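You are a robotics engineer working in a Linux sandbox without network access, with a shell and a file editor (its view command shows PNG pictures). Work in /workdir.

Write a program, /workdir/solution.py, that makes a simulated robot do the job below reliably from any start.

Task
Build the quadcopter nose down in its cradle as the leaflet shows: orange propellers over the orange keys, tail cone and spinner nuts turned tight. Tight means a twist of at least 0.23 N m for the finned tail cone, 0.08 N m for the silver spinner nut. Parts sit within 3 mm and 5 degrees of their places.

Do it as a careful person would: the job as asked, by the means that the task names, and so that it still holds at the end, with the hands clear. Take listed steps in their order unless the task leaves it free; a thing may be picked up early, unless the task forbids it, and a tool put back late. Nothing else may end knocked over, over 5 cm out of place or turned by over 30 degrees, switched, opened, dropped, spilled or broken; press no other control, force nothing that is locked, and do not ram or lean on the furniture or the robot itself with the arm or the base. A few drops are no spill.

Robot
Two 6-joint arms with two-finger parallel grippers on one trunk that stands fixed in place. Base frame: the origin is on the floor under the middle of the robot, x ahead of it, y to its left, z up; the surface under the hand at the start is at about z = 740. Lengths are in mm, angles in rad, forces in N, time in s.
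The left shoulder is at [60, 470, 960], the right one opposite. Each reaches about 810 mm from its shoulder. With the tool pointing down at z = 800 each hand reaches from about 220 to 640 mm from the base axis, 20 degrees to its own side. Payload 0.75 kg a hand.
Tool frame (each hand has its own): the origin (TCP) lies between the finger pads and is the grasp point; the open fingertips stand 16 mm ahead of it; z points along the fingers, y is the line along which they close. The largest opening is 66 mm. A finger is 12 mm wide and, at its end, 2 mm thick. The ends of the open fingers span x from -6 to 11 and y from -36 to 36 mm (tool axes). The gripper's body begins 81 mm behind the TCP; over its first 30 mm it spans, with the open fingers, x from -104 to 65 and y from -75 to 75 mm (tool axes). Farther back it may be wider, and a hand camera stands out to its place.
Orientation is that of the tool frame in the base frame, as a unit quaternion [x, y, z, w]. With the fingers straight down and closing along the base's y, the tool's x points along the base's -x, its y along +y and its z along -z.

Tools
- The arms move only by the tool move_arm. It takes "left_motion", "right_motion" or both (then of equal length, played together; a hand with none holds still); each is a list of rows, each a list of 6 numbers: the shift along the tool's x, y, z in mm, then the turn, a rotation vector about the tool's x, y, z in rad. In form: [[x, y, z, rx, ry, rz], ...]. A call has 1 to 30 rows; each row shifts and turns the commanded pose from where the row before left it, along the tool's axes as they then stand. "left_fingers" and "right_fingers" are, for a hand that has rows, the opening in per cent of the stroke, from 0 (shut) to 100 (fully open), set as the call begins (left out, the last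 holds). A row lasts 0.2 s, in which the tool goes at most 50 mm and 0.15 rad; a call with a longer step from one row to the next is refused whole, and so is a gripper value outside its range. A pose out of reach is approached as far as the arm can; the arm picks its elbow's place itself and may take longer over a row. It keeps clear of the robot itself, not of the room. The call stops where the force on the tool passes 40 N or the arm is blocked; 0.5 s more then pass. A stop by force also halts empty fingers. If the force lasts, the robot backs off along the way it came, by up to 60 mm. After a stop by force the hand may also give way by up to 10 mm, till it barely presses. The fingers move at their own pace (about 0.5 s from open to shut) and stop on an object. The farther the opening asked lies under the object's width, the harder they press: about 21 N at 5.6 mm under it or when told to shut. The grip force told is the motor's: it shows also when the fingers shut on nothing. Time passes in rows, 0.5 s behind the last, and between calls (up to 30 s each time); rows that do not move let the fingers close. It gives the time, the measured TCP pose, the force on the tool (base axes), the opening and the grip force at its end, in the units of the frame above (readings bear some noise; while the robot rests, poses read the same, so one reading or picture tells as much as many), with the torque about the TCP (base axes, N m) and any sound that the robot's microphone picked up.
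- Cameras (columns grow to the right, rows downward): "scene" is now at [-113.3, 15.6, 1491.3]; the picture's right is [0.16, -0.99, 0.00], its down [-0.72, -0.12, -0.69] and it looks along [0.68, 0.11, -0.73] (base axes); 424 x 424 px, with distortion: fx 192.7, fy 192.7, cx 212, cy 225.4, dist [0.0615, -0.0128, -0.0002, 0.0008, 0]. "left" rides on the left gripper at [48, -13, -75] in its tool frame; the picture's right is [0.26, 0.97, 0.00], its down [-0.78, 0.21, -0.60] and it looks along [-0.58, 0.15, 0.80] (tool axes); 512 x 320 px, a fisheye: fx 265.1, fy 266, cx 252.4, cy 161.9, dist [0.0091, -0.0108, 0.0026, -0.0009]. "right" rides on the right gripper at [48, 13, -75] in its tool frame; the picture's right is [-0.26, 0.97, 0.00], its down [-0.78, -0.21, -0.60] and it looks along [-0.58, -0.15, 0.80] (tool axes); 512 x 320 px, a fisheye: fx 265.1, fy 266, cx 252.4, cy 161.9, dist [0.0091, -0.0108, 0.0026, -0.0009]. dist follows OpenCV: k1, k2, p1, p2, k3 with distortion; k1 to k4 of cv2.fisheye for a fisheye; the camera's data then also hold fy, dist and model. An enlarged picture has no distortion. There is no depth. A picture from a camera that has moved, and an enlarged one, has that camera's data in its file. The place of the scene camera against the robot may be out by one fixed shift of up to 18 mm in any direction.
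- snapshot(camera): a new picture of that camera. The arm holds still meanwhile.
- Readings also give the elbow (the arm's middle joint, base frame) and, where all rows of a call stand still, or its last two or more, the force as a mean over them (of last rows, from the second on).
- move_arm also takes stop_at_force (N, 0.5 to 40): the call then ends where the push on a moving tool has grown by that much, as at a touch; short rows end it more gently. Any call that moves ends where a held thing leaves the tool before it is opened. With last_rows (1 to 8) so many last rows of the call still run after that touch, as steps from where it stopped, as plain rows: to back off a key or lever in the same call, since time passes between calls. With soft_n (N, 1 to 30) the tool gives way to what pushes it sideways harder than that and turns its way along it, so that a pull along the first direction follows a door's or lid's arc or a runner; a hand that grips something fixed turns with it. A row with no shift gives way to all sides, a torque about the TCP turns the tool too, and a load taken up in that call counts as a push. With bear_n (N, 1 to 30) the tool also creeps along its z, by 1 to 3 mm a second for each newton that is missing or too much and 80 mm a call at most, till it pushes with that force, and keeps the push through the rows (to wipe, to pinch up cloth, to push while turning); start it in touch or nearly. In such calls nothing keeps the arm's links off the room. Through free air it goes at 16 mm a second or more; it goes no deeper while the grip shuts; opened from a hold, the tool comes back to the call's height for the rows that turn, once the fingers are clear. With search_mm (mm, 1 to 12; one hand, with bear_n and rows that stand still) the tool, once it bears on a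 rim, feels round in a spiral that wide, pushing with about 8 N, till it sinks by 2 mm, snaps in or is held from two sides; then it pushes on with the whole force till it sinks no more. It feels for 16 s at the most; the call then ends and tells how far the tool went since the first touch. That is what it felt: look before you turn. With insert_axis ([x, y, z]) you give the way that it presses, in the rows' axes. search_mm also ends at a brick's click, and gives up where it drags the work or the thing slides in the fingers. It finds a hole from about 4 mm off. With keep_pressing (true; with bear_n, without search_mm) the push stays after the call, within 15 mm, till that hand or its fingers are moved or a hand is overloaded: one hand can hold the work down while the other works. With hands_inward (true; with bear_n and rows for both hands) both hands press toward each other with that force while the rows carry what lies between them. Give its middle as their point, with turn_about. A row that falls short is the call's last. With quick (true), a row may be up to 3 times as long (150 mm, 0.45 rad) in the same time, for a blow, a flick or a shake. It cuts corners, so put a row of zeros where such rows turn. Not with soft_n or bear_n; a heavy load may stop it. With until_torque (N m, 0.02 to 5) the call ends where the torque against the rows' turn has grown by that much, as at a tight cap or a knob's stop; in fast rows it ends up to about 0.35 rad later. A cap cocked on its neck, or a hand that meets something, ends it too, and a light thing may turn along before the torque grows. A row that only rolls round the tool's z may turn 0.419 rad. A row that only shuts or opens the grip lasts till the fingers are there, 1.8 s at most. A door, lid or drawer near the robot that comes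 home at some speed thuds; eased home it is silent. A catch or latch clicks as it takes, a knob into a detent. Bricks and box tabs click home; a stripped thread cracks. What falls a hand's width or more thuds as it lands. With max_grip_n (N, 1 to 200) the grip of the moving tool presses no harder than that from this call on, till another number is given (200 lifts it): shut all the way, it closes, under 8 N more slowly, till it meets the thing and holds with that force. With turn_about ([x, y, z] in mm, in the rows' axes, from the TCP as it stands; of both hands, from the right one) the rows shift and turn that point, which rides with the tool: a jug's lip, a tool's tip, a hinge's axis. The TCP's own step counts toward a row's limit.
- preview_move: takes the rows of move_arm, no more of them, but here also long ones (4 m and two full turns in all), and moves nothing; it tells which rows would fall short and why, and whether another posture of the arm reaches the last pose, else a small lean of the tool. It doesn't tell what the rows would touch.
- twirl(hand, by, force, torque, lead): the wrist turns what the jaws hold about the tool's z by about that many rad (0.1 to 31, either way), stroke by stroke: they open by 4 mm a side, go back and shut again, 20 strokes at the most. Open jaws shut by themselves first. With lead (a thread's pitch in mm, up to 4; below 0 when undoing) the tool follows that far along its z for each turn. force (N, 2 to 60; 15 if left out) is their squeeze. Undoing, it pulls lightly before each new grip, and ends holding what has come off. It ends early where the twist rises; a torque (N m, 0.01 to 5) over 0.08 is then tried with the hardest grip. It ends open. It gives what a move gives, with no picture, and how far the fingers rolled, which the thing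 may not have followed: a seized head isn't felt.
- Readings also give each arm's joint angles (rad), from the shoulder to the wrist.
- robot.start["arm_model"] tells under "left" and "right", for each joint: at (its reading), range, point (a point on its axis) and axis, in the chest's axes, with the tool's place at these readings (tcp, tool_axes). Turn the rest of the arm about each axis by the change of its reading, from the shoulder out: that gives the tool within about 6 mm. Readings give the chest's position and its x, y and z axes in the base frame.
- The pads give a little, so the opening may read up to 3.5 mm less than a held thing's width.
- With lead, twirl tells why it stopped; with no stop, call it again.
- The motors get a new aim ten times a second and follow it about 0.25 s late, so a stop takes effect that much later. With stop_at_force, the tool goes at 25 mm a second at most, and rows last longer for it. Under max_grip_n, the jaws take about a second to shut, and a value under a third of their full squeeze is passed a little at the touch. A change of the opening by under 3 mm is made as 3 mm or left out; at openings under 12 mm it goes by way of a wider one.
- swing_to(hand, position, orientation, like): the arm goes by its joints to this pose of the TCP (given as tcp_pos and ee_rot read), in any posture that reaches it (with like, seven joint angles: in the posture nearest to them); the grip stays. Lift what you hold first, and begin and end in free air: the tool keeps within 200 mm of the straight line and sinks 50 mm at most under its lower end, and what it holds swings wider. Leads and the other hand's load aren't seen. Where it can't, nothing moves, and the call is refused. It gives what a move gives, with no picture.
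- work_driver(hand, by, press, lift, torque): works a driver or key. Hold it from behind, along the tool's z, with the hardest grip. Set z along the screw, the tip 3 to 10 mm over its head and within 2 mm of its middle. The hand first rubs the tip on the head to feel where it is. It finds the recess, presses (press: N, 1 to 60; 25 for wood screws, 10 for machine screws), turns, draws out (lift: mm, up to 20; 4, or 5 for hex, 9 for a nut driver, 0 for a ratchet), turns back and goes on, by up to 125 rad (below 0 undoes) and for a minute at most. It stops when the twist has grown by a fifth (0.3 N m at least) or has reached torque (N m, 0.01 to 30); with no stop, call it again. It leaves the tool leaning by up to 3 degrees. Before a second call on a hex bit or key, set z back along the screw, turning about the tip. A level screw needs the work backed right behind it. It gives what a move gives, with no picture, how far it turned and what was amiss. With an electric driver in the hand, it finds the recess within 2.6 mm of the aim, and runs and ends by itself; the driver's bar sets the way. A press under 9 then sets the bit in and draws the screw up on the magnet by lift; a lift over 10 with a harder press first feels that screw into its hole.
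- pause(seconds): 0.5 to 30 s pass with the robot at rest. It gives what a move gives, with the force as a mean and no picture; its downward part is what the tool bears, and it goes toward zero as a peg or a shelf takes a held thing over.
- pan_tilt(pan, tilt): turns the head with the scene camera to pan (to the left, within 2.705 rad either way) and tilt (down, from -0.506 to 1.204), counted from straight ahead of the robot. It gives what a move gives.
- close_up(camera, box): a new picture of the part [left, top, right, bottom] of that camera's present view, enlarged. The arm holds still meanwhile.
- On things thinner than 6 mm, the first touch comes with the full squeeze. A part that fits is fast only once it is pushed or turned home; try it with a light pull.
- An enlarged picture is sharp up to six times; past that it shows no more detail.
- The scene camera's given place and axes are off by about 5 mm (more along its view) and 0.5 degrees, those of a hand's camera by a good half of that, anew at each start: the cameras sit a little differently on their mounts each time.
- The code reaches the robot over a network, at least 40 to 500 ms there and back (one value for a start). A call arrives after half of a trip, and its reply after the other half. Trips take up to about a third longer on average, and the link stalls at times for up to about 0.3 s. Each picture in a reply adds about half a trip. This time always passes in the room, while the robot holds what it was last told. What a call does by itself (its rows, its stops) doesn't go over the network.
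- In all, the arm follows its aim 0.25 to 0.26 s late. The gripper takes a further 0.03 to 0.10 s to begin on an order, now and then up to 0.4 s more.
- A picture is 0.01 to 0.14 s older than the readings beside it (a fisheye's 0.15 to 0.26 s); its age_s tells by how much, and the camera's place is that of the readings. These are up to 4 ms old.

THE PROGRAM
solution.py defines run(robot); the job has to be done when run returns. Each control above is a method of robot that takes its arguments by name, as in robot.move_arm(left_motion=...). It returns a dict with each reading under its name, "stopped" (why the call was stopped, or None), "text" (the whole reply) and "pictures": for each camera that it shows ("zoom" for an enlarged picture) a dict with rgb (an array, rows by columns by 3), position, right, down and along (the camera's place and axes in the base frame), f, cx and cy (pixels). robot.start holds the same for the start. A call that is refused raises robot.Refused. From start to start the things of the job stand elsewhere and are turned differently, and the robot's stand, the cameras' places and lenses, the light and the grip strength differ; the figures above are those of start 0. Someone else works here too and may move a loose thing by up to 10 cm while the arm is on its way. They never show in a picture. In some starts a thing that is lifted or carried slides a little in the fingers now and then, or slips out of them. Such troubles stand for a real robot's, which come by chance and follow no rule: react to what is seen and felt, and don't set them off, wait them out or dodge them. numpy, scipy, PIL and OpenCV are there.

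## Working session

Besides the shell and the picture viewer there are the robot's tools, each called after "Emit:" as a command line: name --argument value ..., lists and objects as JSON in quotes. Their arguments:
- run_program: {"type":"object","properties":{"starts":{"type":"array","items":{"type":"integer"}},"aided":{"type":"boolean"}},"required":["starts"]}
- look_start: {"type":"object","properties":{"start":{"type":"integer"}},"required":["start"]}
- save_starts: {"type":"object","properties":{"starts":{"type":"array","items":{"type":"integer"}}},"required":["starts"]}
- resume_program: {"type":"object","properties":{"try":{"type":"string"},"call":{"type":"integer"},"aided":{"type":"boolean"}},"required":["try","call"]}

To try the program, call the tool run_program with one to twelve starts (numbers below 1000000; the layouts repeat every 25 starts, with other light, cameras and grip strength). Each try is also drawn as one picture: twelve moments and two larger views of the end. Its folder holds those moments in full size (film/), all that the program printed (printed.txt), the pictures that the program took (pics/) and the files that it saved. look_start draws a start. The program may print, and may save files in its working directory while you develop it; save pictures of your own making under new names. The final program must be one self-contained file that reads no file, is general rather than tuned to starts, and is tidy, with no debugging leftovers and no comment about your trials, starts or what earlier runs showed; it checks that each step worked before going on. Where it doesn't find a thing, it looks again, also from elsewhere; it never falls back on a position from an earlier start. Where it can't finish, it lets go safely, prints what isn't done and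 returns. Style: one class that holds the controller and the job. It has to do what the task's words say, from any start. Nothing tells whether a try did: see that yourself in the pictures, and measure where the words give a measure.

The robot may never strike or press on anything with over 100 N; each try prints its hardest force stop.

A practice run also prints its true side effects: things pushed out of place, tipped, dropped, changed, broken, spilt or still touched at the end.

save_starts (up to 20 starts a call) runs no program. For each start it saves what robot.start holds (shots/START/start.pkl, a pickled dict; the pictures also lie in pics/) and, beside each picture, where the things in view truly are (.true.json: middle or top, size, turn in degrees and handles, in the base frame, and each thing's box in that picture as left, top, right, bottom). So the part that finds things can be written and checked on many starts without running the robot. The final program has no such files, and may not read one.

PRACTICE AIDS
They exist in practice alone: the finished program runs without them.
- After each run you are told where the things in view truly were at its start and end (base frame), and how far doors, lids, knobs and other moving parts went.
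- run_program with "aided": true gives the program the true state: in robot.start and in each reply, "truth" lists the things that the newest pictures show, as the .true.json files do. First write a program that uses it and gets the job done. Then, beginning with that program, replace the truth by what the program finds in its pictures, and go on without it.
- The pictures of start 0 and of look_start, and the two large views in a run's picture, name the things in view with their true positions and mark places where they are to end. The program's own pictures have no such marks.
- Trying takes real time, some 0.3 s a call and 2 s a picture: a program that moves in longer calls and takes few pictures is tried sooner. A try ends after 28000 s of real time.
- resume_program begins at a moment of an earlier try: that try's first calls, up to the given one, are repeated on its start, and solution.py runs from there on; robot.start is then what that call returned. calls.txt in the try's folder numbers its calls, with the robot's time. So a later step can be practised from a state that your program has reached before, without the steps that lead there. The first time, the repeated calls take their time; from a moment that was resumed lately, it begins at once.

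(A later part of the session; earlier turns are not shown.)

```bash
cd /workdir; cat src/i_handle.py src/j_build.py
```

```text
    # ---- handling

    def reach(self, arm, T, opening=None):
        """Travels to a pose of the tool; the other arm makes way if need be."""
        goal, other = inverse(arm.hand, T), self.other(arm)
        body = gather(self.bodies(other))
        if other.held is None and self.clearance(arm, goal[None], body, 55, STROKE, self.load(arm), floor=0) < 55:
            self.park(other)
        for care in CARES:
            if self.travel(arm, goal, opening, care):
                return
            if other.held is None:
                self.park(other)
        raise Setback(f"the {arm.hand} arm finds no way")

    def grip(self, arm, thing, turn, number):
        """Closes in on the part under the eye of the hand's camera, and shuts the fingers on it."""
        grasps = grasps_of(thing.kind)
        grasp, width = grasps.poses[turn, number], grasps.widths[number]
        point = np.array([PAD_X, 0, FINGERTIP - grasps.depths[number]])
        planned = self.where(thing) @ grasp
        self.reach(arm, planned @ shift(0, 0, -45), min(width + SPARE, STROKE))
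        for back in (16, 0):
            if self.look(arm.camera, thing, slack=spread(4, 6)) is False and back:
                thing.sure = False
                raise Setback(f"the {thing.kind} is not where it was")
            if len(KINDS[thing.kind].turns) > 12:      # a round part shows no heading
                thing.pose = thing.pose @ pose(rz(gap(self.where(thing), planned @ inv(grasp))[5]))
            if stride(gap(planned, self.where(thing) @ grasp) * (1, 1, 1, 0.2, 0.2, 0.2)) > 8:
                raise Setback(f"the {thing.kind} has moved")
            self.slide(arm, self.where(thing) @ grasp @ shift(0, 0, -back))
        if not any(self.settle(arm, self.where(thing) @ grasp, point, within) for within in (1, 2.2, 4)):
            raise Setback(f"the fingers do not come round the {thing.kind}")
        self.set_fingers(arm, 0)
        self.say('grip', thing.kind, 'width', width, arm.opening, gap(self.where(thing) @ grasp, self.where(arm)) * (1, 1, 1, 57, 57, 57))  # DEV
        if not -5.5 < arm.opening - width < 4:
            self.set_fingers(arm, min(max(width, arm.opening) + SPARE, STROKE))
            thing.sure = False
            raise Setback(f"the fingers missed the {thing.kind}")
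        arm.contact, arm.loose = point, grasps.costs[number] >= LOOSE

    def take_along(self, arm, thing):
        """From now on the part rides with the hand, the point where it is gripped midway between the fingers."""
        self.attach(thing, arm)
        arm.held, arm.grip_width, contact = thing, arm.opening, apply(inv(thing.pose), arm.contact)
        A = adjoint(pose(thing.pose[:3, :3].T, contact))
        self.loosen(thing, A @ spread((0.7, 2, 0.7), (2, 3, 2)) @ A.T)

    @staticmethod
    def slip(arm):
        """How the held part may have slid and swivelled in the fingers."""
        A = adjoint(inv(arm.held.pose) @ pose(p=arm.contact))
        return A @ spread((3, 1.5, 3), (7, 10, 7) if arm.loose else (3, 10, 3)) @ A.T

    @staticmethod
    def check_grip(arm):
        if arm.opening < arm.grip_width - 3:
            raise Setback(f"the {arm.held.kind} has slipped out")

    def check_hold(self, arm):
        """Makes sure that the part is still between the fingers, and sees how."""
        self.check_grip(arm)
        return self.look(arm.camera, arm.held, slack=self.slip(arm))

    def let_go(self, arm):
        self.attach(arm.held, None)
        self.loosen(arm.held, spread(1, 2))
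        arm.held = None
        self.set_fingers(arm, min(arm.grip_width + SPARE, STROKE))

    def back_off(self, arm, by=45):
        self.slide(arm, self.where(arm) @ shift(0, 0, -by), 12)

    def lift(self, arm):
        """Takes the hand straight up; from under something, it first goes aside."""
        start, obstacles, best = self.where(arm), self.obstacles(arm), -np.inf
        for aside in np.vstack([0 * Z, *(circle(far, 0, 16) for far in (25, 55, 90))]):
            way = np.vstack([np.linspace(5 * Z, 5 * Z + aside, 10), np.linspace(aside + 10 * Z, aside + LIFT * Z, 8)])
            q = inverse(arm.hand, pose(p=way) @ start)
            if np.isfinite(self.strain(arm, q, GIVE)).all():
                spare = self.clearance(arm, q, obstacles, 4, arm.opening, self.load(arm))
                straight = not aside.any() and spare.min() > min(spare[0], 2) - 1
                worth = np.inf if straight else spare.min() + spare.mean() - 0.004 * np.linalg.norm(aside)
                if worth > best and (straight or spare[1:].min() > 0):
                    best, corners = worth, way[[0, 9, -1] if aside.any() else [-1]]
                if straight:
                    break
        if best == -np.inf:
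            self.nudge(arm, LIFT * Z, 10)
            return self.anchor(arm)
        for corner in corners:
            self.slide(arm, pose(p=corner) @ start, 10 if best == np.inf else 5)

    def lower(self, arm, point, level, patience=6.5):
        """Lowers a point that rides with the tool to a level, unless it lags behind the aim by `patience`."""
        height, lag = apply(self.where(arm), point)[2] - level, 0
        while height > 1 and lag < patience:
            by = np.clip(height / 2, min(max(height, 2), 3), 6)
            self.nudge(arm, -by * Z, 1 + int(by / 2.5))
            before, height = height, apply(self.where(arm), point)[2] - level
            lag = max(0, 0.9 * lag + by - (before - height))
        self.say(f'   lower left {height:.1f} lag {lag:.1f}')  # DEV

    def pick(self, thing, side, turn, number):
        arm = self.arms[side]
        self.grip(arm, thing, turn, number)
        self.take_along(arm, thing)
        self.lift(arm)
        self.check_hold(arm)

    def put_down(self, arm, place):
        thing = arm.held
        self.reach(arm, shift(0, 0, LIFT) @ place @ inv(thing.pose))
        self.check_hold(arm)
        self.slide(arm, shift(0, 0, 6) @ place @ inv(thing.pose), 6)
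        lowest = apply(self.where(thing), thing.shape.corners)[:, 2].argmin()
        self.lower(arm, apply(thing.pose, thing.shape.corners[lowest]), apply(place, thing.shape.corners)[:, 2].min() - 0.7, 4)
        self.let_go(arm)
        self.back_off(arm)
        thing.sure = bool(self.look(arm.camera, thing, slack=spread(4, 6), least=0.6))

    def hand_over(self, giver, plan):
        taker, thing = self.other(giver), giver.held
        self.reach(giver, forward(giver.hand, plan.posture))
        self.check_hold(giver)
        if self.inspect(thing, [taker], taker, 1.0, slack=self.slip(giver)) is False:
            raise Setback(f"the {thing.kind} is not seen in the hand")
        self.grip(taker, thing, plan.turn, plan.number)
        self.take_along(taker, thing)
        giver.held = None
        self.set_fingers(giver, min(giver.grip_width + SPARE, STROKE))
        self.back_off(giver)
        self.look(giver.camera, thing, slack=self.slip(taker))
        self.check_hold(taker)

    def holder(self, thing):
        return next((arm for arm in self.arms if arm.held is thing), None)

    def pick_for(self, thing, final, relay):
        """Picks the part up with the grasp from which the whole way costs least, given each grasp's `final` cost."""
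        grasps = grasps_of(thing.kind)
        rough = self.pick_costs(thing, fine=0) + np.minimum(final, final.min() + 5)[:, None]
        arm = self.arms[rough.min((1, 2)).argmin()] if np.isfinite(rough).any() else self.nearest_arm(self.middle(thing))
        self.make_way(self.other(arm), self.middle(thing))
        if self.inspect(thing, [arm], within=1.0, slack=spread(4, 6)) is False:
            thing.sure = False
            raise Setback(f"the {thing.kind} is not where it was")
        self.weigh_down(thing)
        picks = self.pick_costs(thing)
        if np.isinf(picks.min()):
            raise Setback(f"no hand gets at the {thing.kind}")
        picks += self.rng.uniform(0, 0.2 + 0.5 * self.setbacks, picks.shape)
        totals = picks + final[:, None]
        for side, arm in enumerate(self.arms):
            order = np.argsort(picks[side].min(0))
            for number in order[:9:2] if totals.min() > picks[side].min() + final[1 - side].min() + 3 else ():
                turn = picks[side, :, number].argmin()
                if np.isfinite(picks[side, turn, number]):
                    swap = self.exchange(arm, thing, grasps.poses[turn, number], grasps.widths[number], final[1 - side])
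                    totals[side, turn, number] = min(totals[side, turn, number], picks[side, turn, number] + swap.cost + 2)
        if totals.min() > picks.min() + final.min() + 8:
            totals = np.minimum(totals, picks + np.minimum(relay().costs, 50)[:, None])
        self.say('pick_for', thing.kind, picks.min((1, 2)), final.min(1), totals.min((1, 2)))  # DEV
        self.pick(thing, *np.unravel_index(totals.argmin(), totals.shape))

    def swap_hands(self, arm, costs):
        """Plans the best handover, given the costs of each arm's grasps; if none leads on, any that changes the grasp."""
        thing, onward = arm.held, costs[self.arms.index(self.other(arm))]
        swap = self.exchange(arm, thing, inv(thing.pose), arm.grip_width, onward)
        if np.isinf(swap.cost):
            swap = self.exchange(arm, thing, inv(thing.pose), arm.grip_width, self.rng.uniform(15, 17, len(onward)))
        return swap

    def fetch(self, thing, seat):
        """Gets the part into a hand that can fit it as it holds it; by way of the other hand or the table, if need be.

        Gives the arm, and turns the seat the way round that suits it."""
        final = self.seat_costs(thing, seat)
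        if np.isinf(final.min()):
            raise Setback(f"no hand reaches the seat of the {thing.kind}")
        relay = functools.cache(lambda: self.relay(thing, final, self.obstacles(but=[thing])))
        for tried in range(8):
            if self.holder(thing) is None:
                self.pick_for(thing, final, relay)
            arm = self.holder(thing)
            cost, spin = self.best_spin(arm, seat)
            self.say('fetch', arm.hand, cost, arm.loose)  # DEV
            if cost < final.min() + 5 + 2 * tried and not arm.loose:
                seat.pose = seat.pose @ spin
                return arm
            swap = self.swap_hands(arm, final)
            cost, place = self.best_place(arm, relay()) if swap.cost > final.min() + 8 else (np.inf, None)
            self.say('  swap', swap.cost, 'relay', cost)  # DEV
            if cost < swap.cost:
                self.put_down(arm, place)
            elif np.isfinite(swap.cost):
                self.hand_over(arm, swap)
        raise Setback(f"no way is found to hold the {thing.kind} for its seat")

    def move_aside(self, thing, obstacles):
        """Puts the part where it will be well to hand among those obstacles."""
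        self.say('move_aside', thing.kind, self.middle(thing))  # DEV
        relay = self.relay(thing, np.tile(np.where(grasps_of(thing.kind).costs < LOOSE, 0, 4), (2, 1)), obstacles)
        if self.holder(thing) is None:
            self.pick_for(thing, np.minimum(relay.costs, 50), lambda: relay)
        for _ in range(4):
            arm = self.holder(thing)
            cost, place = self.best_place(arm, relay)
            if np.isfinite(cost):
                return self.put_down(arm, place)
            if np.isfinite((swap := self.swap_hands(arm, relay.costs)).cost):
                self.hand_over(arm, swap)
        raise Setback(f"no place is found for the {thing.kind}")


    # ---- putting parts in place

    def base(self, seat):
        """The thing that bears the seat, or None while that is still to be fitted."""
        return seat.on.part if seat.on else self.cradle

    def seat_pose(self, seat, height=0.0):
        base = self.base(seat)
        return (self.where(base) if base else self.seat_pose(seat.on)) @ seat.pose @ shift(0, 0, height)

    def ideal_pose(self, seat):
        """Where the seat would be if no part had any play."""
        return (self.ideal_pose(seat.on) if seat.on else self.where(self.cradle)) @ seat.pose

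    def standing(self, thing, seat):
        """How far the part's leading point is beside and above its place in the seat, and by how much the part leans."""
        D, lead = inv(self.seat_pose(seat)) @ self.where(thing), KINDS[thing.kind].lead
        offset = apply(D, lead) - lead
        return SimpleNamespace(aside=offset[:2], off=np.hypot(*offset[:2]), height=offset[2], lean=np.arccos(min(D[2, 2], 1)))

    def tell(self, tag, thing, seat, arm=None):  # DEV
        D, s = inv(self.seat_pose(seat)) @ self.where(thing), self.standing(thing, seat)  # DEV
        self.say(tag, thing.kind, np.r_[s.aside, s.height], 'rot', 57.3 * rlog(D[:3, :3] @ rz(-np.round(np.arctan2(D[1, 0], D[0, 0]) / (np.pi / 2)) * np.pi / 2)), *([self.last[arm.hand + '_ft_force'], arm.opening] if arm else []))  # DEV

    def tool_for(self, arm, seat, height):
        return self.seat_pose(seat, height) @ inv(arm.held.pose)

    def best_spin(self, arm, seat):
        """What it costs to fit the part as the hand holds it, and which way round; a thread needs room for a first turn."""
        part = KINDS[seat.kind]
        spins = pose(rz(np.arange(part.spins) * 2 * np.pi / part.spins))
        costs = self.hold_costs(arm, self.seat_pose(seat, part.drop) @ spins @ inv(arm.held.pose), round(arm.grip_width),
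                                part.stroke - part.drop + part.hover, self.obstacles(but=[arm.held]), 1)
        best = (costs + sum(np.minimum(np.roll(costs, k), 6) / (k + 2) for k in range(1, 4 * bool(part.pitch)))).argmin()
        return costs[best], spins[best]

    def glance(self, thing, base, slack=None):
        """Looks at both from where the cameras are. Tells whether any of them found the first."""
        return any([self.look(camera, thing, base, slack=slack) for camera in (*(arm.camera for arm in self.arms), self.scene)])

    def shaken(self, thing):
        """A part of the craft, and those that bear it, may have moved within their play."""
        while thing is not None:
            self.loosen(thing, KINDS[thing.kind].play)
            thing = thing.parent

    def line_up(self, arm, seat):
        """Brings the held part above its seat, and the other hand's camera to watch."""
        thing, part, base = arm.held, KINDS[seat.kind], self.base(seat)
        self.reach(arm, self.tool_for(arm, seat, part.stroke + part.hover))
        seen = self.check_hold(arm)
        self.shaken(base)
        self.glance(base, thing)
        arm.way = [inverse(arm.hand, self.tool_for(arm, seat, height) @ shift(0, 0, -back))
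                   for height in (part.stroke, part.drop - 8) for back in (0, 45)]
        if not (self.inspect(thing, [self.other(arm)], base, 0.3, part.lead, self.slip(arm)) or seen):
            raise Setback(f"the {thing.kind} is not seen in the hand")
        if not thing.oriented:
            raise Setback(f"the {thing.kind} is not seen to be the right way round")
        self.tell('lined', thing, seat, arm)  # DEV

    def land(self, arm, seat, aside):
        """Comes down to just above the seat's mouth, anew till the part stops in line with it, but for `aside`."""
        thing, part = arm.held, KINDS[seat.kind]
        for attempt in range(4):
            self.slide(arm, self.tool_for(arm, seat, part.stroke + 12), 5)
            if attempt == 0:
                self.glance(thing, self.base(seat))
            self.slide(arm, self.seat_pose(seat) @ shift(*aside, part.stroke + 5) @ inv(thing.pose), 2.5)
            self.tell('   land', thing, seat, arm)  # DEV
            if np.linalg.norm(self.standing(thing, seat).aside - aside) < 0.6 + 0.1 * attempt:
                break

    def sink(self, arm, seat, height):
        """Lowers the held part towards a height above its seat, and looks where both are then, for they give way."""
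        lead = KINDS[seat.kind].lead
        self.lower(arm, apply(arm.held.pose, lead), apply(self.seat_pose(seat, height), lead)[2])
        self.check_grip(arm)
        self.shaken(self.base(seat))
        seen = self.glance(arm.held, self.base(seat), self.slip(arm))
        self.tell('sunk', arm.held, seat, arm)  # DEV
        return seen

    def enter(self, arm, seat):
        """Pecks at the seat's mouth till the part is seen to be in it."""
        thing, part = arm.held, KINDS[seat.kind]
        way_in = min(part.stroke - part.drop, 5)
        for attempt in range(10):
            self.land(arm, seat, self.rng.normal(size=2) * min(0.2 * attempt, 0.7))
            seen = self.sink(arm, seat, part.stroke - min(way_in + 2.5, 6))
            stand = self.standing(thing, seat)
            if seen and stand.height < part.stroke - way_in / 2 and stand.off < 2.5:
                return
            self.nudge(arm, 18 * Z, 4)
            self.shaken(self.base(seat))
            self.glance(thing, self.base(seat), self.slip(arm))
        raise Setback(f"the {thing.kind} does not go in")

    def push_in(self, arm, seat):
        """Takes a part that has entered as deep as the hand can go. Where it sticks, it is eased and lined up anew;
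        once it is well in, it may also be left to slide."""
        thing, part = arm.held, KINDS[seat.kind]
        heights = np.linspace(part.drop if part.pitch else 0, part.drop, 9)
        costs = self.hold_costs(arm, np.array([self.tool_for(arm, seat, height) for height in heights]),
                                round(arm.grip_width), 0, self.obstacles(but=[thing]), 0)
        goal = heights[(np.minimum(costs, 20 - heights / 4) + heights / 8).argmin()]
        for tried in range(4):
            if self.standing(thing, seat).height > goal + 0.7:
                self.sink(arm, seat, goal - 1)
            height = self.standing(thing, seat).height
            if height < max(goal + 3, part.drop + 1 + tried * (part.stroke - part.drop) / 5):
                return
            self.slide(arm, self.tool_for(arm, seat, min(height + 2, part.stroke - 2)), 2.5, free=False)
        raise Setback(f"the {thing.kind} jams")

    def take_seat(self, thing, seat):
        """From now on the part counts as one of the craft; it may have slid down as far as it goes."""
        part, stand = KINDS[seat.kind], self.standing(thing, seat)
        fall = np.clip(stand.height - part.drop * bool(part.pitch), 0, part.stroke)
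        heading = gap(self.seat_pose(seat), self.where(thing))[5] * (part.spins > 4)
        self.reset(thing, self.base(seat), seat.pose @ pose(rz(heading), (0, 0, stand.height - fall)),
                   spread((0.3, 0.3, 0.7), (1, 1, 1 + 9 * (part.spins > 4))))
        seat.part, seat.turned, seat.slack, thing.fitted = thing, -heading, spread((0.5, 0.5, 2 + fall / 2), 2), True

    def unseat(self, seat, seen=True):
        """The seat's part counts as a loose one again."""
        thing, seat.part, seat.done = seat.part, None, False
        thing.fitted = False
        if seen:
            self.attach(thing, None)
        else:
            self.forget(thing)

    def fit(self, thing, seat):
        arm = self.fetch(thing, seat)
        self.line_up(arm, seat)
        self.enter(arm, seat)
        self.push_in(arm, seat)
        if KINDS[seat.kind].pitch:
            self.first_turn(arm, seat)
        self.let_go(arm)
        self.take_seat(thing, seat)
        self.back_off(arm)
        arm.way = []

    def gauge(self, seat, within=0.5):
        """Measures how the part stands in its seat. One that is not in it counts as loose again, unless its thread holds it."""
        thing, part, base, held = seat.part, KINDS[seat.kind], self.base(seat), seat.turned > 2 * np.pi
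        self.shaken(thing)
        self.loosen(thing, spread((0.2, 0.2, 1.5), 1))
        for slack, rise in [(seat.slack, 0)] * 2 if held else ((seat.slack, 0), (spread(7, 15), 0), (spread(7, 15), part.stroke)):
            thing.pose = thing.pose @ shift(0, 0, rise)
            if found := self.inspect(thing, self.arms, base, within, part.top, slack, dip=0.8 if thing.kind == "pack" else 0.35):
                break
            thing.pose = thing.pose @ shift(0, 0, -rise)
        stand = self.standing(thing, seat)
        self.tell(f'gauge {found}', thing, seat)  # DEV
        if found is None and not held:
            raise Setback(f"the {thing.kind} cannot be seen in its seat")
        if not held and (not found or stand.off > 3 or stand.height > part.stroke):
            self.unseat(seat, found)
            raise Setback(f"the {thing.kind} is not in its seat")
        return stand

    def press(self, seat):
        """Pushes the part home with the shut fingertips, if a hand gets at it."""
        thing, top = seat.part, np.array(KINDS[seat.kind].top)
        tools, above = self.seat_pose(seat) @ pokes(top), self.standing(thing, seat).height
        obstacles = self.obstacles(but=[thing], ghosts=[(thing.shape, self.seat_pose(seat, -2))])
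        costs = np.array([self.hold_costs(arm, tools, -SPARE, above + 20, obstacles, 1) for arm in self.arms])
        if np.isinf(costs.min()):
            return
        side, i = np.unravel_index((costs + self.rng.uniform(0, 0.5, costs.shape)).argmin(), costs.shape)
        arm, spot = self.arms[side], apply(self.seat_pose(seat), top)
        self.set_fingers(arm, 0)
        self.reach(arm, shift(0, 0, above + 20) @ tools[i])
        self.slide(arm, shift(0, 0, above + 5) @ tools[i], 4)
        self.lower(arm, apply(inv(tools[i]), spot), spot[2] - 3, 9)
        self.slide(arm, shift(0, 0, above + 20) @ tools[i])
        self.take_seat(thing, seat)

    def secure(self, seat):
        """Sees to it that the part is home. One that stays well out of its seat is to be taken out and fitted anew."""
        for tried in range(5):
            stand = self.gauge(seat)
            if stand.height < min(1.2 + 0.3 * tried, 2.4) and stand.lean < 0.07:
                return
            if tried < 4 and (tried or stand.height > 2):
                self.press(seat)
        if stand.height > 4 and np.isfinite(self.pick_costs(seat.part).min()):
            self.unseat(seat)
        raise Setback(f"the {seat.kind} does not go home")
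```

```bash
cd /workdir; cat src/e_estimate.py src/f_see.py
```

```text
# ---------------------------------------------------------------- the controller and the job

SAG = np.array([0, 2.6, 3.6, 9.0, 9.0, 9.0]) * 1e-3         # how far a joint stays off its aim, per N m of weight
FRICTION = np.array([4.8, 10.5, 7.5, 3.6, 2.6, 5.0]) * 1e-3     # and by its friction
PLAY = spread(0.25, 0.05)
LIFT = 50.0
CARES = (1, 1, 0.6, 0.3)      # the shares of the usual clearance with which a way is sought
STRETCHED = 0.39      # the elbow's angle below which the arm follows its aim badly
GIVE = 0.08      # by how much a joint may pass the limits that plans keep to
Setback = RuntimeError      # raised where a step did not work out


class Builder:
    """Builds the quadcopter.

    One Kalman filter holds the errors of the joints' readings and of the cameras' mounts, and the poses of all things.
    Each of these is a node with a pose in its parent's axes, and each picture ties two nodes together."""

    def __init__(self, robot):
        self.robot, self.rng = robot, np.random.default_rng(0)
        self.P, self.nodes, self.things, self.arms = np.zeros((0, 0)), [], [], []
        self.seats, self.duds, self.hint, self.setbacks, self.patience = [], [], None, 0, 60
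        self.table = self.add_node(np.eye(4), spread(0, 0))
        pictures = robot.start["pictures"]
        self.scene = self.add_node(told_pose(pictures["scene"]), spread(11, 0.5), name="scene", lens=pictures["scene"])
        for hand in HANDS:
            arm = self.add_node(np.eye(4), PLAY, hand=hand, held=None, way=[], command=None, read=None, errors=np.zeros(10),
                                leads=np.array([-FRICTION, FRICTION]),
                                error_block=self.add_block(np.diag(np.radians([1.2, 0.7, 0.7, 3.5, 3.5, 3.5,
                                                                               0.03, 0.05, 0.15, 0.15]) ** 2)))
            self.arms.append(arm)
        self.take_readings(robot.start)
        for arm in self.arms:
            arm.mount = inv(arm.read) @ told_pose(pictures[arm.hand])
            arm.camera = self.add_node(arm.mount, spread(2.5, 0.25), arm, name=arm.hand, lens=pictures[arm.hand])

    # ---- the estimate

    def add_block(self, cov):
        block = slice(len(self.P), len(self.P) + len(cov))
        self.P = np.pad(self.P, (0, len(cov)))
        self.P[block, block] = cov
        return block

    def add_node(self, T, cov, parent=None, **more):
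        self.nodes.append(SimpleNamespace(number=len(self.nodes), pose=T, parent=parent, block=self.add_block(cov), **more))
        return self.nodes[-1]

    def add_thing(self, kind, T, cov):
        self.things.append(self.add_node(T, cov, kind=kind, shape=shape_of(*KINDS[kind].model), fitted=False,
                                         sure=False, doubts=0, oriented=KINDS[kind].flip is None, moves=0))
        return self.things[-1]

    def say(self, *words):   # DEV
        pass   # DEV

    def named(self, kind):
        return [thing for thing in self.things if thing.kind == kind]

    def other(self, arm):
        return self.arms[arm is self.arms[0]]

    @staticmethod
    def error_slopes(arm, q):
        """Each joint's reading is off by a constant, and the four in the middle also by the load on them."""
        slopes = np.zeros(np.shape(q) + (10,))
        slopes[..., :6] = np.eye(6)
        slopes[..., range(1, 5), range(6, 10)] = weight_torques(arm.hand, q)[..., 1:5]
        return slopes

    def joints(self, arm):
        """The true joint angles."""
        q = inverse(arm.hand, arm.read)
        return q + self.error_slopes(arm, q) @ arm.errors

    def where(self, node):
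        if hasattr(node, "hand"):
            return forward(node.hand, self.joints(node)) @ node.pose
        return node.pose if node.parent is None else self.where(node.parent) @ node.pose

    def slopes(self, node):
        """How the node's pose, in its own axes, follows the filter's state."""
        J = np.zeros((6, len(self.P)))
        if hasattr(node, "hand"):
            q, T = self.joints(node), self.where(node)
            J[:, node.error_block] = (adjoint(pose(T[:3, :3].T)) @ jacobian(node.hand, q, T[:3, 3])
                                      @ self.error_slopes(node, q))
        elif node.parent is not None:
            J = adjoint(inv(node.pose)) @ self.slopes(node.parent)
        J[:, node.block] += np.eye(6)
        return J

    def relation(self, base, node):
        """The node's pose in the axes of another, and its slopes."""
        T = inv(self.where(base)) @ self.where(node)
        return T, self.slopes(node) - adjoint(inv(T)) @ self.slopes(base)

    def doubt(self, base, node, point=(0, 0, 0)):
        """The covariance, in the base frame's axes, of where a point of the node lies against the other node."""
        J = self.where(node)[:3, :3] @ np.c_[np.eye(3), -skew(point)] @ self.relation(base, node)[1]
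        return J @ self.P @ J.T

    def absorb(self, base, node, T, information, pull=np.zeros(6)):
        """Takes in a measurement: the node stands near T in the axes of `base`."""
        total = np.zeros(len(self.P))
        for _ in range(3):
            expected, J = self.relation(base, node)
            A = self.P @ J.T
            gain = A @ np.linalg.inv(np.eye(6) + information @ J @ A)
            change = gain @ (pull + information @ (gap(expected, T) + J @ total)) - total
            total += change
            for each in self.nodes:
                each.pose = each.pose @ step(change[each.block])
            for arm in self.arms:
                arm.errors = arm.errors + change[arm.error_block]
        self.P -= gain @ information @ A.T
        self.P = (self.P + self.P.T) / 2

    def loosen(self, node, cov):
        self.P[node.block, node.block] += cov

    def reset(self, node, parent, T, cov):
        """Forgets where the node was."""
        node.parent, node.pose = parent, T
        self.P[node.block] = self.P[:, node.block] = 0
        self.loosen(node, cov)

    def attach(self, node, parent):
        """From now on the node rides with `parent`, or with nothing."""
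        node.pose, J = (self.where(node), self.slopes(node)) if parent is None else self.relation(parent, node)
        node.parent = parent
        self.P[node.block] = J @ self.P
        self.P[:, node.block] = self.P @ J.T

    def take_readings(self, reply):
        for arm in self.arms:
            before = arm.read
            arm.read = pose(Rotation.from_quat(reply[arm.hand + "_ee_rot"]).as_matrix(), reply[arm.hand + "_tcp_pos"])
            arm.opening, arm.squeeze = float(reply[arm.hand + "_grip_width"]), float(reply[arm.hand + "_gripper_force"])
            if before is not None:
                kept = np.exp(-max(stride(gap(before, arm.read)) - 0.5, 0) / 120)
                arm.pose = step(kept * gap(np.eye(4), arm.pose))
                self.P[arm.block] *= kept
                self.P[:, arm.block] *= kept
                self.loosen(arm, (1 - kept ** 2) * PLAY)

    # ---- seeing

    def bodies(self, arm, q=None, opening=None):
        """The (shape, pose) of the arm's fingers, palm, forearm and upper arm."""
        T, points, axes = chain(arm.hand, self.joints(arm) if q is None else q)
        return [(fingers_shape(round(max(arm.opening if opening is None else opening, 0))), T),
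                (shape_of(palm_model, SIDE[arm.hand]), T),
                (shape_of(link_model, 290, 38), aim(points[2], points[3] - points[2], axes[1])),
                (shape_of(link_model, 330, 50), aim(points[1], points[2] - points[1], axes[1]))]

    def screens(self, camera, but=()):
        """The (shape, pose in the base frame, margin) of all that may hide something from the camera."""
        screens = [(thing.shape, self.where(thing), 0.3) for thing in self.things if thing not in but]
        screens.append((shape_of(stand_model), np.eye(4), 3.0))
        for arm in (arm for arm in self.arms if arm not in but):
            fingers, *rest = self.bodies(arm)
            screens += [(*fingers, 1.2)] + [(*body, 3.0) for body in rest if camera is not arm.camera]
        return screens

    def close_up(self, camera, corner, side):
        corner = np.clip(corner, 0, np.subtract(camera.lens["rgb"].shape[1::-1], side)).astype(int)
        reply = self.robot.close_up(camera=camera.name, box=[*corner.tolist(), *(corner + side).tolist()])
        picture = make_picture(reply["pictures"]["zoom"])
        if camera.parent is not None:
            camera.parent.read = picture.told @ inv(camera.parent.mount)
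        return picture

    def enlarge(self, camera, points, border=6):
        """An enlarged picture that holds the points, or None where they are out of view."""
        lens = camera.lens
        size = np.array(lens["rgb"].shape[1::-1])
        pixels = lens_pixels(lens, apply(inv(self.where(camera)), points))
        low, high = np.maximum(pixels.min(0) - border, 0), np.minimum(pixels.max(0) + border, size)
        if (high - low).min() < 2 * border:
            return None
        side = int(np.clip((high - low).max(), size[0] / 6, size[1]))
        return self.close_up(camera, (low + high - side) / 2, side)

    def visible(self, camera, points, but=()):
        """Which of the points the camera can see."""
        C, lens = self.where(camera), camera.lens
        pixels = lens_pixels(lens, apply(inv(C), points))
        seen = ((pixels > 0) & (pixels < lens["rgb"].shape[1::-1])).all(1)
        for shape, T, _ in self.screens(camera, but):
            seen[seen] = ~hidden(apply(inv(T), points[seen]), apply(inv(T), C[:3, 3]), shape, -0.3)
        return seen

    def look(self, camera, *things, slack=None, least=0.45):
        """Fits each of the things to a new picture of it; the first may have moved by `slack`.

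        Tells whether the first was found, or gives None if it could not be in view."""
        found = []
        for thing in things:
            points, fit = apply(self.where(thing), landmarks(thing.shape)), None
            points = points[self.visible(camera, points, [thing])]
            if len(points) >= 12:
                reach = 2.5 * np.sqrt(np.linalg.eigvalsh(self.doubt(camera, thing, thing.shape.middle))[-1]) + 2
                reach += 0 if slack is None else min(np.sqrt(np.trace(slack[:3, :3])), 12)
                picture = self.enlarge(camera, (points[:, None] + reach * np.r_[np.eye(3), -np.eye(3)]).reshape(-1, 3))
                fit = picture and self.measure(picture, camera, thing, slack, least)
            found.append(fit)
            slack = None
        return found[0]

    def measure(self, picture, camera, thing, slack, least):
        """Fits one thing to the picture and takes the result in. It also tries whether the thing has moved."""
        expected, J = self.relation(camera, thing)
        cov, noise = J @ self.P @ J.T, fit_noise(picture, thing.shape, expected)
        to_camera = inv(self.where(camera))
        screens = [(shape, to_camera @ T, margin) for shape, T, margin in self.screens(camera, [thing])]
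        fit = best_fit(picture, thing.shape, expected, cov + noise, screens, self.rng)
        if fit is None or fit.count < 25:
            return None
        if fit.quality < 0.8 and slack is not None:
            moved = best_fit(picture, thing.shape, expected, cov + noise + slack, screens, self.rng)
            if moved and moved.quality > fit.quality + 0.06 and moved.count > 0.6 * fit.count:
                fit = moved
        self.seen(picture, camera, thing, expected, fit)
        if fit.quality < least:
            return False
        off = gap(expected, fit.pose)
        fit.surprise = off @ np.linalg.solve(cov + noise, off)
        if fit.surprise > 25:
            self.loosen(thing, 4 * np.outer(off, off) + (0 if slack is None else slack))
        self.take_fit(camera, thing, fit.pose, fit, noise)
        if KINDS[thing.kind].flip is not None and not thing.fitted:
            right = (label_test if thing.kind == "pack" else key_test)(picture, thing, fit.pose, screens)
            self.say('   oriented', thing.kind, right)  # DEV
            if right is not None:
                thing.oriented = right
                if not right:
                    self.flip(thing)
        return fit

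    def flip(self, thing):
        """Takes a thing whose outline is much the same two ways round to lie the other way."""
        T, block = KINDS[thing.kind].flip, thing.block
        thing.pose, self.P[block] = thing.pose @ T, adjoint(inv(T)) @ self.P[block]
        self.P[:, block] = self.P[:, block] @ adjoint(inv(T)).T
        self.loosen(thing, spread(1.5, 3))

    def take_fit(self, camera, thing, T, fit, noise):
        soften = np.linalg.inv(np.eye(6) + fit.information @ noise)
        self.absorb(camera, thing, T, soften @ fit.information, soften @ fit.pull)

    def seen(self, *details):   # DEV
        pass   # DEV

    def viewpoints(self, arm, spot, targets, distance, count=2000):
        """Clear postures from which the camera looks at the spot: their costs, their eyes, and the least share that is
        in view of the targets, which are things or sets of points."""
        rays = unit(self.rng.normal(size=(count, 3)) * (1, 1, 0.8))
        rays[:, 2] = -np.abs(rays[:, 2])
        ranges = distance * np.exp(self.rng.uniform(-0.2, 0.9, count))
        right = unit(np.cross(unit(spot - shoulder(arm.hand)) + 0.6 * self.rng.normal(size=(count, 3)) + Z, rays))
        eyes = spot - rays * ranges[:, None]
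        cameras = pose(np.stack([right, np.cross(rays, right), rays], 2) @ rx(self.rng.uniform(-0.38, -0.15, count)), eyes)
        q = inverse(arm.hand, cameras @ inv(arm.mount))
        cost = self.strain(arm, q) + 2 * np.abs(np.log(ranges / distance)) + 0.35 * np.abs(q - self.joints(arm)).max(1)
        i = np.argsort(cost + self.rng.uniform(0, 1, count))[:min(np.isfinite(cost).sum(), 160)]
        margin = self.margin(arm) + 5
        i = i[self.clearance(arm, q[i], self.obstacles(arm), margin, STROKE) >= margin]
        i = i[self.apart(arm, q[i], [self.joints(self.other(arm)), *self.other(arm).way])]
        shares = []
        for target in targets:
            points, but = target, [arm]
            if isinstance(target, SimpleNamespace):
                points, but = apply(self.where(target), landmarks(target.shape)), [arm, target]
                for thing in self.things:
                    if thing is not target and thing.fitted:
                        points = points[distances(thing.shape, apply(inv(self.where(thing)), points), 1) > -0.3]
                points = points[np.argsort(np.linalg.norm(points - spot, axis=1))[:60:3]]
            local = apply(inv(cameras[i]), points).reshape(-1, 3)
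            pixels = lens_pixels(arm.camera.lens, local)
            seen = ((pixels > 0) & (pixels < arm.camera.lens["rgb"].shape[1::-1])).all(1)
            seen &= ~hidden(apply(arm.mount, local), arm.mount[:3, 3], fingers_shape(round(STROKE)), 2.0)
            sources, sinks = np.tile(points, (len(i), 1)), np.repeat(eyes[i], len(points), 0)
            for shape, T, _ in self.screens(arm.camera, but):
                seen &= ~hidden(apply(inv(T), sources), apply(inv(T), sinks), shape, -0.3)
            shares.append(seen.reshape(len(i), len(points)).sum(1) / max(len(points), 1))
        return q[i], cost[i], eyes[i], np.min(shares, axis=0)

    def watch(self, arms, spot, targets, distance, unlike=(), dip=0.55):
        """Brings a camera to see the targets at the spot, along a ray unlike the given ones. Gives its arm, or None."""
        choices = []
        for arm in arms:
            q, cost, eyes, shares = self.viewpoints(arm, spot, targets, distance)
            rays = unit(spot - eyes)
            cost += 1.5 * np.abs(rays[:, 2] + dip) - 2.5 * np.log(shares + 0.01)
            for ray in unlike:
                cost += 3 * (rays @ ray) ** 4
            choices += [(cost[i], arm, q[i]) for i in np.argsort(cost)[:3] if shares[i] > 0.2]
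        for _, arm, q in sorted(choices, key=lambda choice: choice[0]):
            if self.travel(arm, q, STROKE):
                return arm
        return None

    def inspect(self, thing, arms, base=None, within=1.0, point=None, slack=None, dip=0.55):
        """Looks at the thing from ever new sides, till a point of it is known that well, on its own or against
        `base`, and a view has borne out those before. Tells whether it was found; None if it never was in view."""
        point = thing.shape.middle if point is None else point
        things, rays, fits = [thing] + [base] * (base in self.things), [], []
        while len(rays) < 4 and fits.count(False) < 2:
            spot = apply(self.where(thing), point)
            arm = self.watch(arms, spot, things, 105 + min(thing.shape.radius, 70), rays, dip)
            if arm is None:
                break
            rays.append(unit(spot - self.where(arm.camera)[:3, 3]))
            fits.append(fit := self.look(arm.camera, *things, slack=slack))
            if (fit and fit.surprise < 14 and fit.quality > 0.6 and thing.oriented
                    and np.linalg.eigvalsh(self.doubt(base or arm, thing, point))[-1] < within ** 2):
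                break
        return any(fits) if any(fits) or False in fits else None
```

```bash
cd /workdir; ls dev shots | head -120; cat src/f_zfind.py | sed -n 150,260p; cat dev/t37.py; ls shots/0 shots/0/pics
```

```text
dev:
__pycache__
bot.py
built.py
cal1.py
cal12.pkl
cal2.py
cal3.py
core.py
ed.py
fits
fits.py
harness.py
kin.py
log.sh
models.py
mont.py
params.json
shapefit.py
show.py
strokes.py
sv.py
t1.py
t10.py
t11.py
t12.py
t13.py
t14.py
t15.py
t16.py
t17.py
t18.py
t19.py
t2.py
t20.py
t21.py
t22.py
t23.py
t24.py
t25.py
t26.py
t27.py
t28.py
t29.py
t3.py
t30.py
t31.py
t32.py
t33.py
t34.py
t35.py
t36.py
t37.py
t38.py
t39.py
t4.py
t40.py
t41.py
t42.py
t43.py
t44.py
t5.py
t6.py
t7.py
t8.py
t9.py
two.sh
worlds

shots:
0
1
10
11
12
13
14
15
16
17
18
19
2
20
21
22
23
24
3
4
5
6
7
8
9
        return min(self.arms, key=lambda arm: np.linalg.norm(spot - shoulder(arm.hand)))

    def make_way(self, arm, spot):
        if arm.held is None and np.linalg.norm(self.where(arm)[:3, 3] - spot) < 380:
            self.park(arm)

    def view(self, spot, targets, distance, unlike=(), dip=0.55):
        """Brings a hand's camera to see the targets, with the other arm out of the way. Gives its arm, or None."""
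        first = self.nearest_arm(spot)
        for arm in (first, self.other(first)):
            self.make_way(self.other(arm), spot)
            if arm.held is None and self.watch([arm], spot, targets, distance, unlike, dip):
                return arm
        return None

    def make_sure(self, thing):
        """Looks at a part from near by, and at the doubtful ones round it. A part that does not fit is sought anew."""
        spot, rays = self.middle(thing), []
        for _ in range(2):
            arm = self.view(spot, [thing], 130 + min(thing.shape.radius, 70), rays, 0.75)
            if arm is None:
                break
            rays.append(unit(spot - self.where(arm.camera)[:3, 3]))
            for each in sorted(self.lying(), key=lambda each: np.linalg.norm(self.middle(each) - spot)):
                if not each.sure and np.linalg.norm(self.middle(each) - self.where(arm.camera)[:3, 3]) < 300 or each is thing:
                    fit = self.look(arm.camera, each, slack=spread(3, 8), least=0.58)
                    each.sure = bool(fit) and fit.quality > 0.66 and fit.count > 70
                    if each.sure:
                        each.doubts = 0
                        self.weigh_down(each)
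            if thing.sure:
                return
            thing.doubts += 1
            self.things.remove(thing)
            for reach in (25 + 1.5 * thing.shape.radius, 130 + thing.shape.radius) * (thing.doubts < 6):
                count = len(self.things)
                self.scan_round(arm, spot, reach)
                for anew in (each for each in self.things[count:] if each.kind == thing.kind):
                    anew.doubts, anew.sure = thing.doubts, thing.doubts == 4
                    if np.linalg.norm(self.middle(anew) - spot) > 15:
                        anew.sure = False
                        self.duds.append((thing.kind, spot))
                    return
            self.things.append(thing)
        self.things.remove(thing)
        self.duds.append((thing.kind, spot))

    def take_stock(self):
        """Makes sure of all parts, and looks for missing ones: first where one was lost and where the scene camera is blind."""
        spots = self.ground(table_spots(20, 760)) + 8 * Z
        spots = spots[self.on_table(spots)]
        for thing in self.things:
            spots = spots[distances(thing.shape, apply(inv(self.where(thing)), spots), 5) > 3.5 * (thing.kind == "leaflet")]
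        odds = (1.1 - self.visible(self.scene, spots)) * np.exp(-(np.linalg.norm(spots - self.middle(self.cradle), axis=1) / 450) ** 2)
        if self.hint is not None:
            odds += np.exp(-(np.linalg.norm(spots[:, :2] - self.hint[:2], axis=1) / 110) ** 2)
        for _ in range(16):
            for _ in range(40):
                if doubtful := [thing for thing in self.lying() if not thing.sure]:
                    self.make_sure(max(doubtful, key=lambda thing: self.middle(thing)[1]))
            if not any(map(self.missing, PARTS)):
                return
            near = cdist(spots, spots) < 100
            best = (near @ odds).argmax()
            targets = self.rng.choice(spots, 25, p=near[best] * odds / (near[best] @ odds))
            arm = self.view(targets.mean(0), [targets], 250, dip=0.92)
            odds[near[best]] *= 0.6
            if arm:
                self.scan_round(arm, spots[best], 170)
                odds[self.visible(arm.camera, spots) & (np.abs(spots - spots[best]) < 140).all(1)] *= 0.1
        self.duds = []

    def calibrate(self, arm):
        """Learns the errors of the arm's readings from views of the cradle."""
        rays, found = [], 0
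        for _ in range(12):
            spot = self.middle(self.cradle)
            if self.watch([arm], spot, [self.cradle], 200 if found else 300, rays[-3:]):
                rays.append(unit(spot - self.where(arm.camera)[:3, 3]))
                found += bool(self.look(arm.camera, self.cradle, least=0.6))
            if found == 5:
                return self.park(arm)
        raise Setback(f"the {arm.hand} camera does not see the cradle")

    def turn_head(self):
        """Points the scene camera a little elsewhere."""
        before = told_pose(self.scene.lens)
        self.call("pan_tilt", pan=self.rng.uniform(-0.2, 0.2), tilt=self.rng.uniform(0.75, 0.95))
        self.scene.lens = self.robot.snapshot(camera="scene")["pictures"]["scene"]
        self.scene.pose = self.scene.pose @ inv(before) @ told_pose(self.scene.lens)
        self.loosen(self.scene, spread(4, 0.4))

    def get_ready(self):
        for arm in self.arms:
            self.anchor(arm, lost=True)
        self.scan_table()
        for _ in range(3):
            if any(map(self.missing, ("cradle", "leaflet", "rack", "tray"))):
                self.turn_head()
                self.scan_table()
        if self.cradle is None:
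            raise Setback("the cradle is not found")
        for arm in self.arms:
            self.calibrate(arm)
        self.cradle.fitted = True
        self.take_stock()
        for thing in self.lying():
            if "propeller" in thing.kind and thing.pose[2, 3] > TABLE + 12:
                self.add_thing("post", pose(p=thing.pose[:3, 3]), spread(1, 0.1))
from harness import *
for path in sys.argv[1:]:
  b=Dev.resume(None,path); b.setbacks=0
  for a in b.arms: a.held=None
  far=max([s for s in b.seats if s.kind=='nut'],key=lambda s:b.seat_pose(s)[0,3])
  for seat in b.seats:
    if seat.part is None and (seat.kind!='nut' or seat is far):
        th=[t for t in b.named(seat.kind) if not t.fitted][0]
        b.reset(th,b.base(seat),seat.pose,spread(.1,.1)); seat.part=th; th.fitted=True; seat.turned=0
  seat=far; t0=time.time()
  arc=b.best_arc(seat); h=np.linspace(arc.end,arc.start,7); arm=arc.arm
  P=b.seat_pose(seat,1)@arc.track(h); q=inverse(arm.hand,P)
  print(b.seat_pose(seat)[:3,3],arm.hand,arc.hold,f'arc {np.degrees(arc.start-arc.end):.0f} turn {np.degrees(np.angle(complex(*P[-1,:2,1])/complex(*P[0,:2,1]))):.0f} worth {arc.worth:.2f} {time.time()-t0:.1f}s')
  print((q-arm.errors[:6]).T[[1,2,4]])
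  for t in b.things:
    if t.fitted and t is not seat.part:
        c=b.clearance(arm,q,gather([(t.shape,b.where(t))]),15,NUT_OPENING)
        if c.min()<15: print(t.kind,b.middle(t),c.round(0))
shots/0:
pics
start.pkl

shots/0/pics:
000_left.json
000_left.png
000_left.true.json
000_right.json
000_right.png
000_right.true.json
000_scene.json
000_scene.png
000_scene.true.json
```

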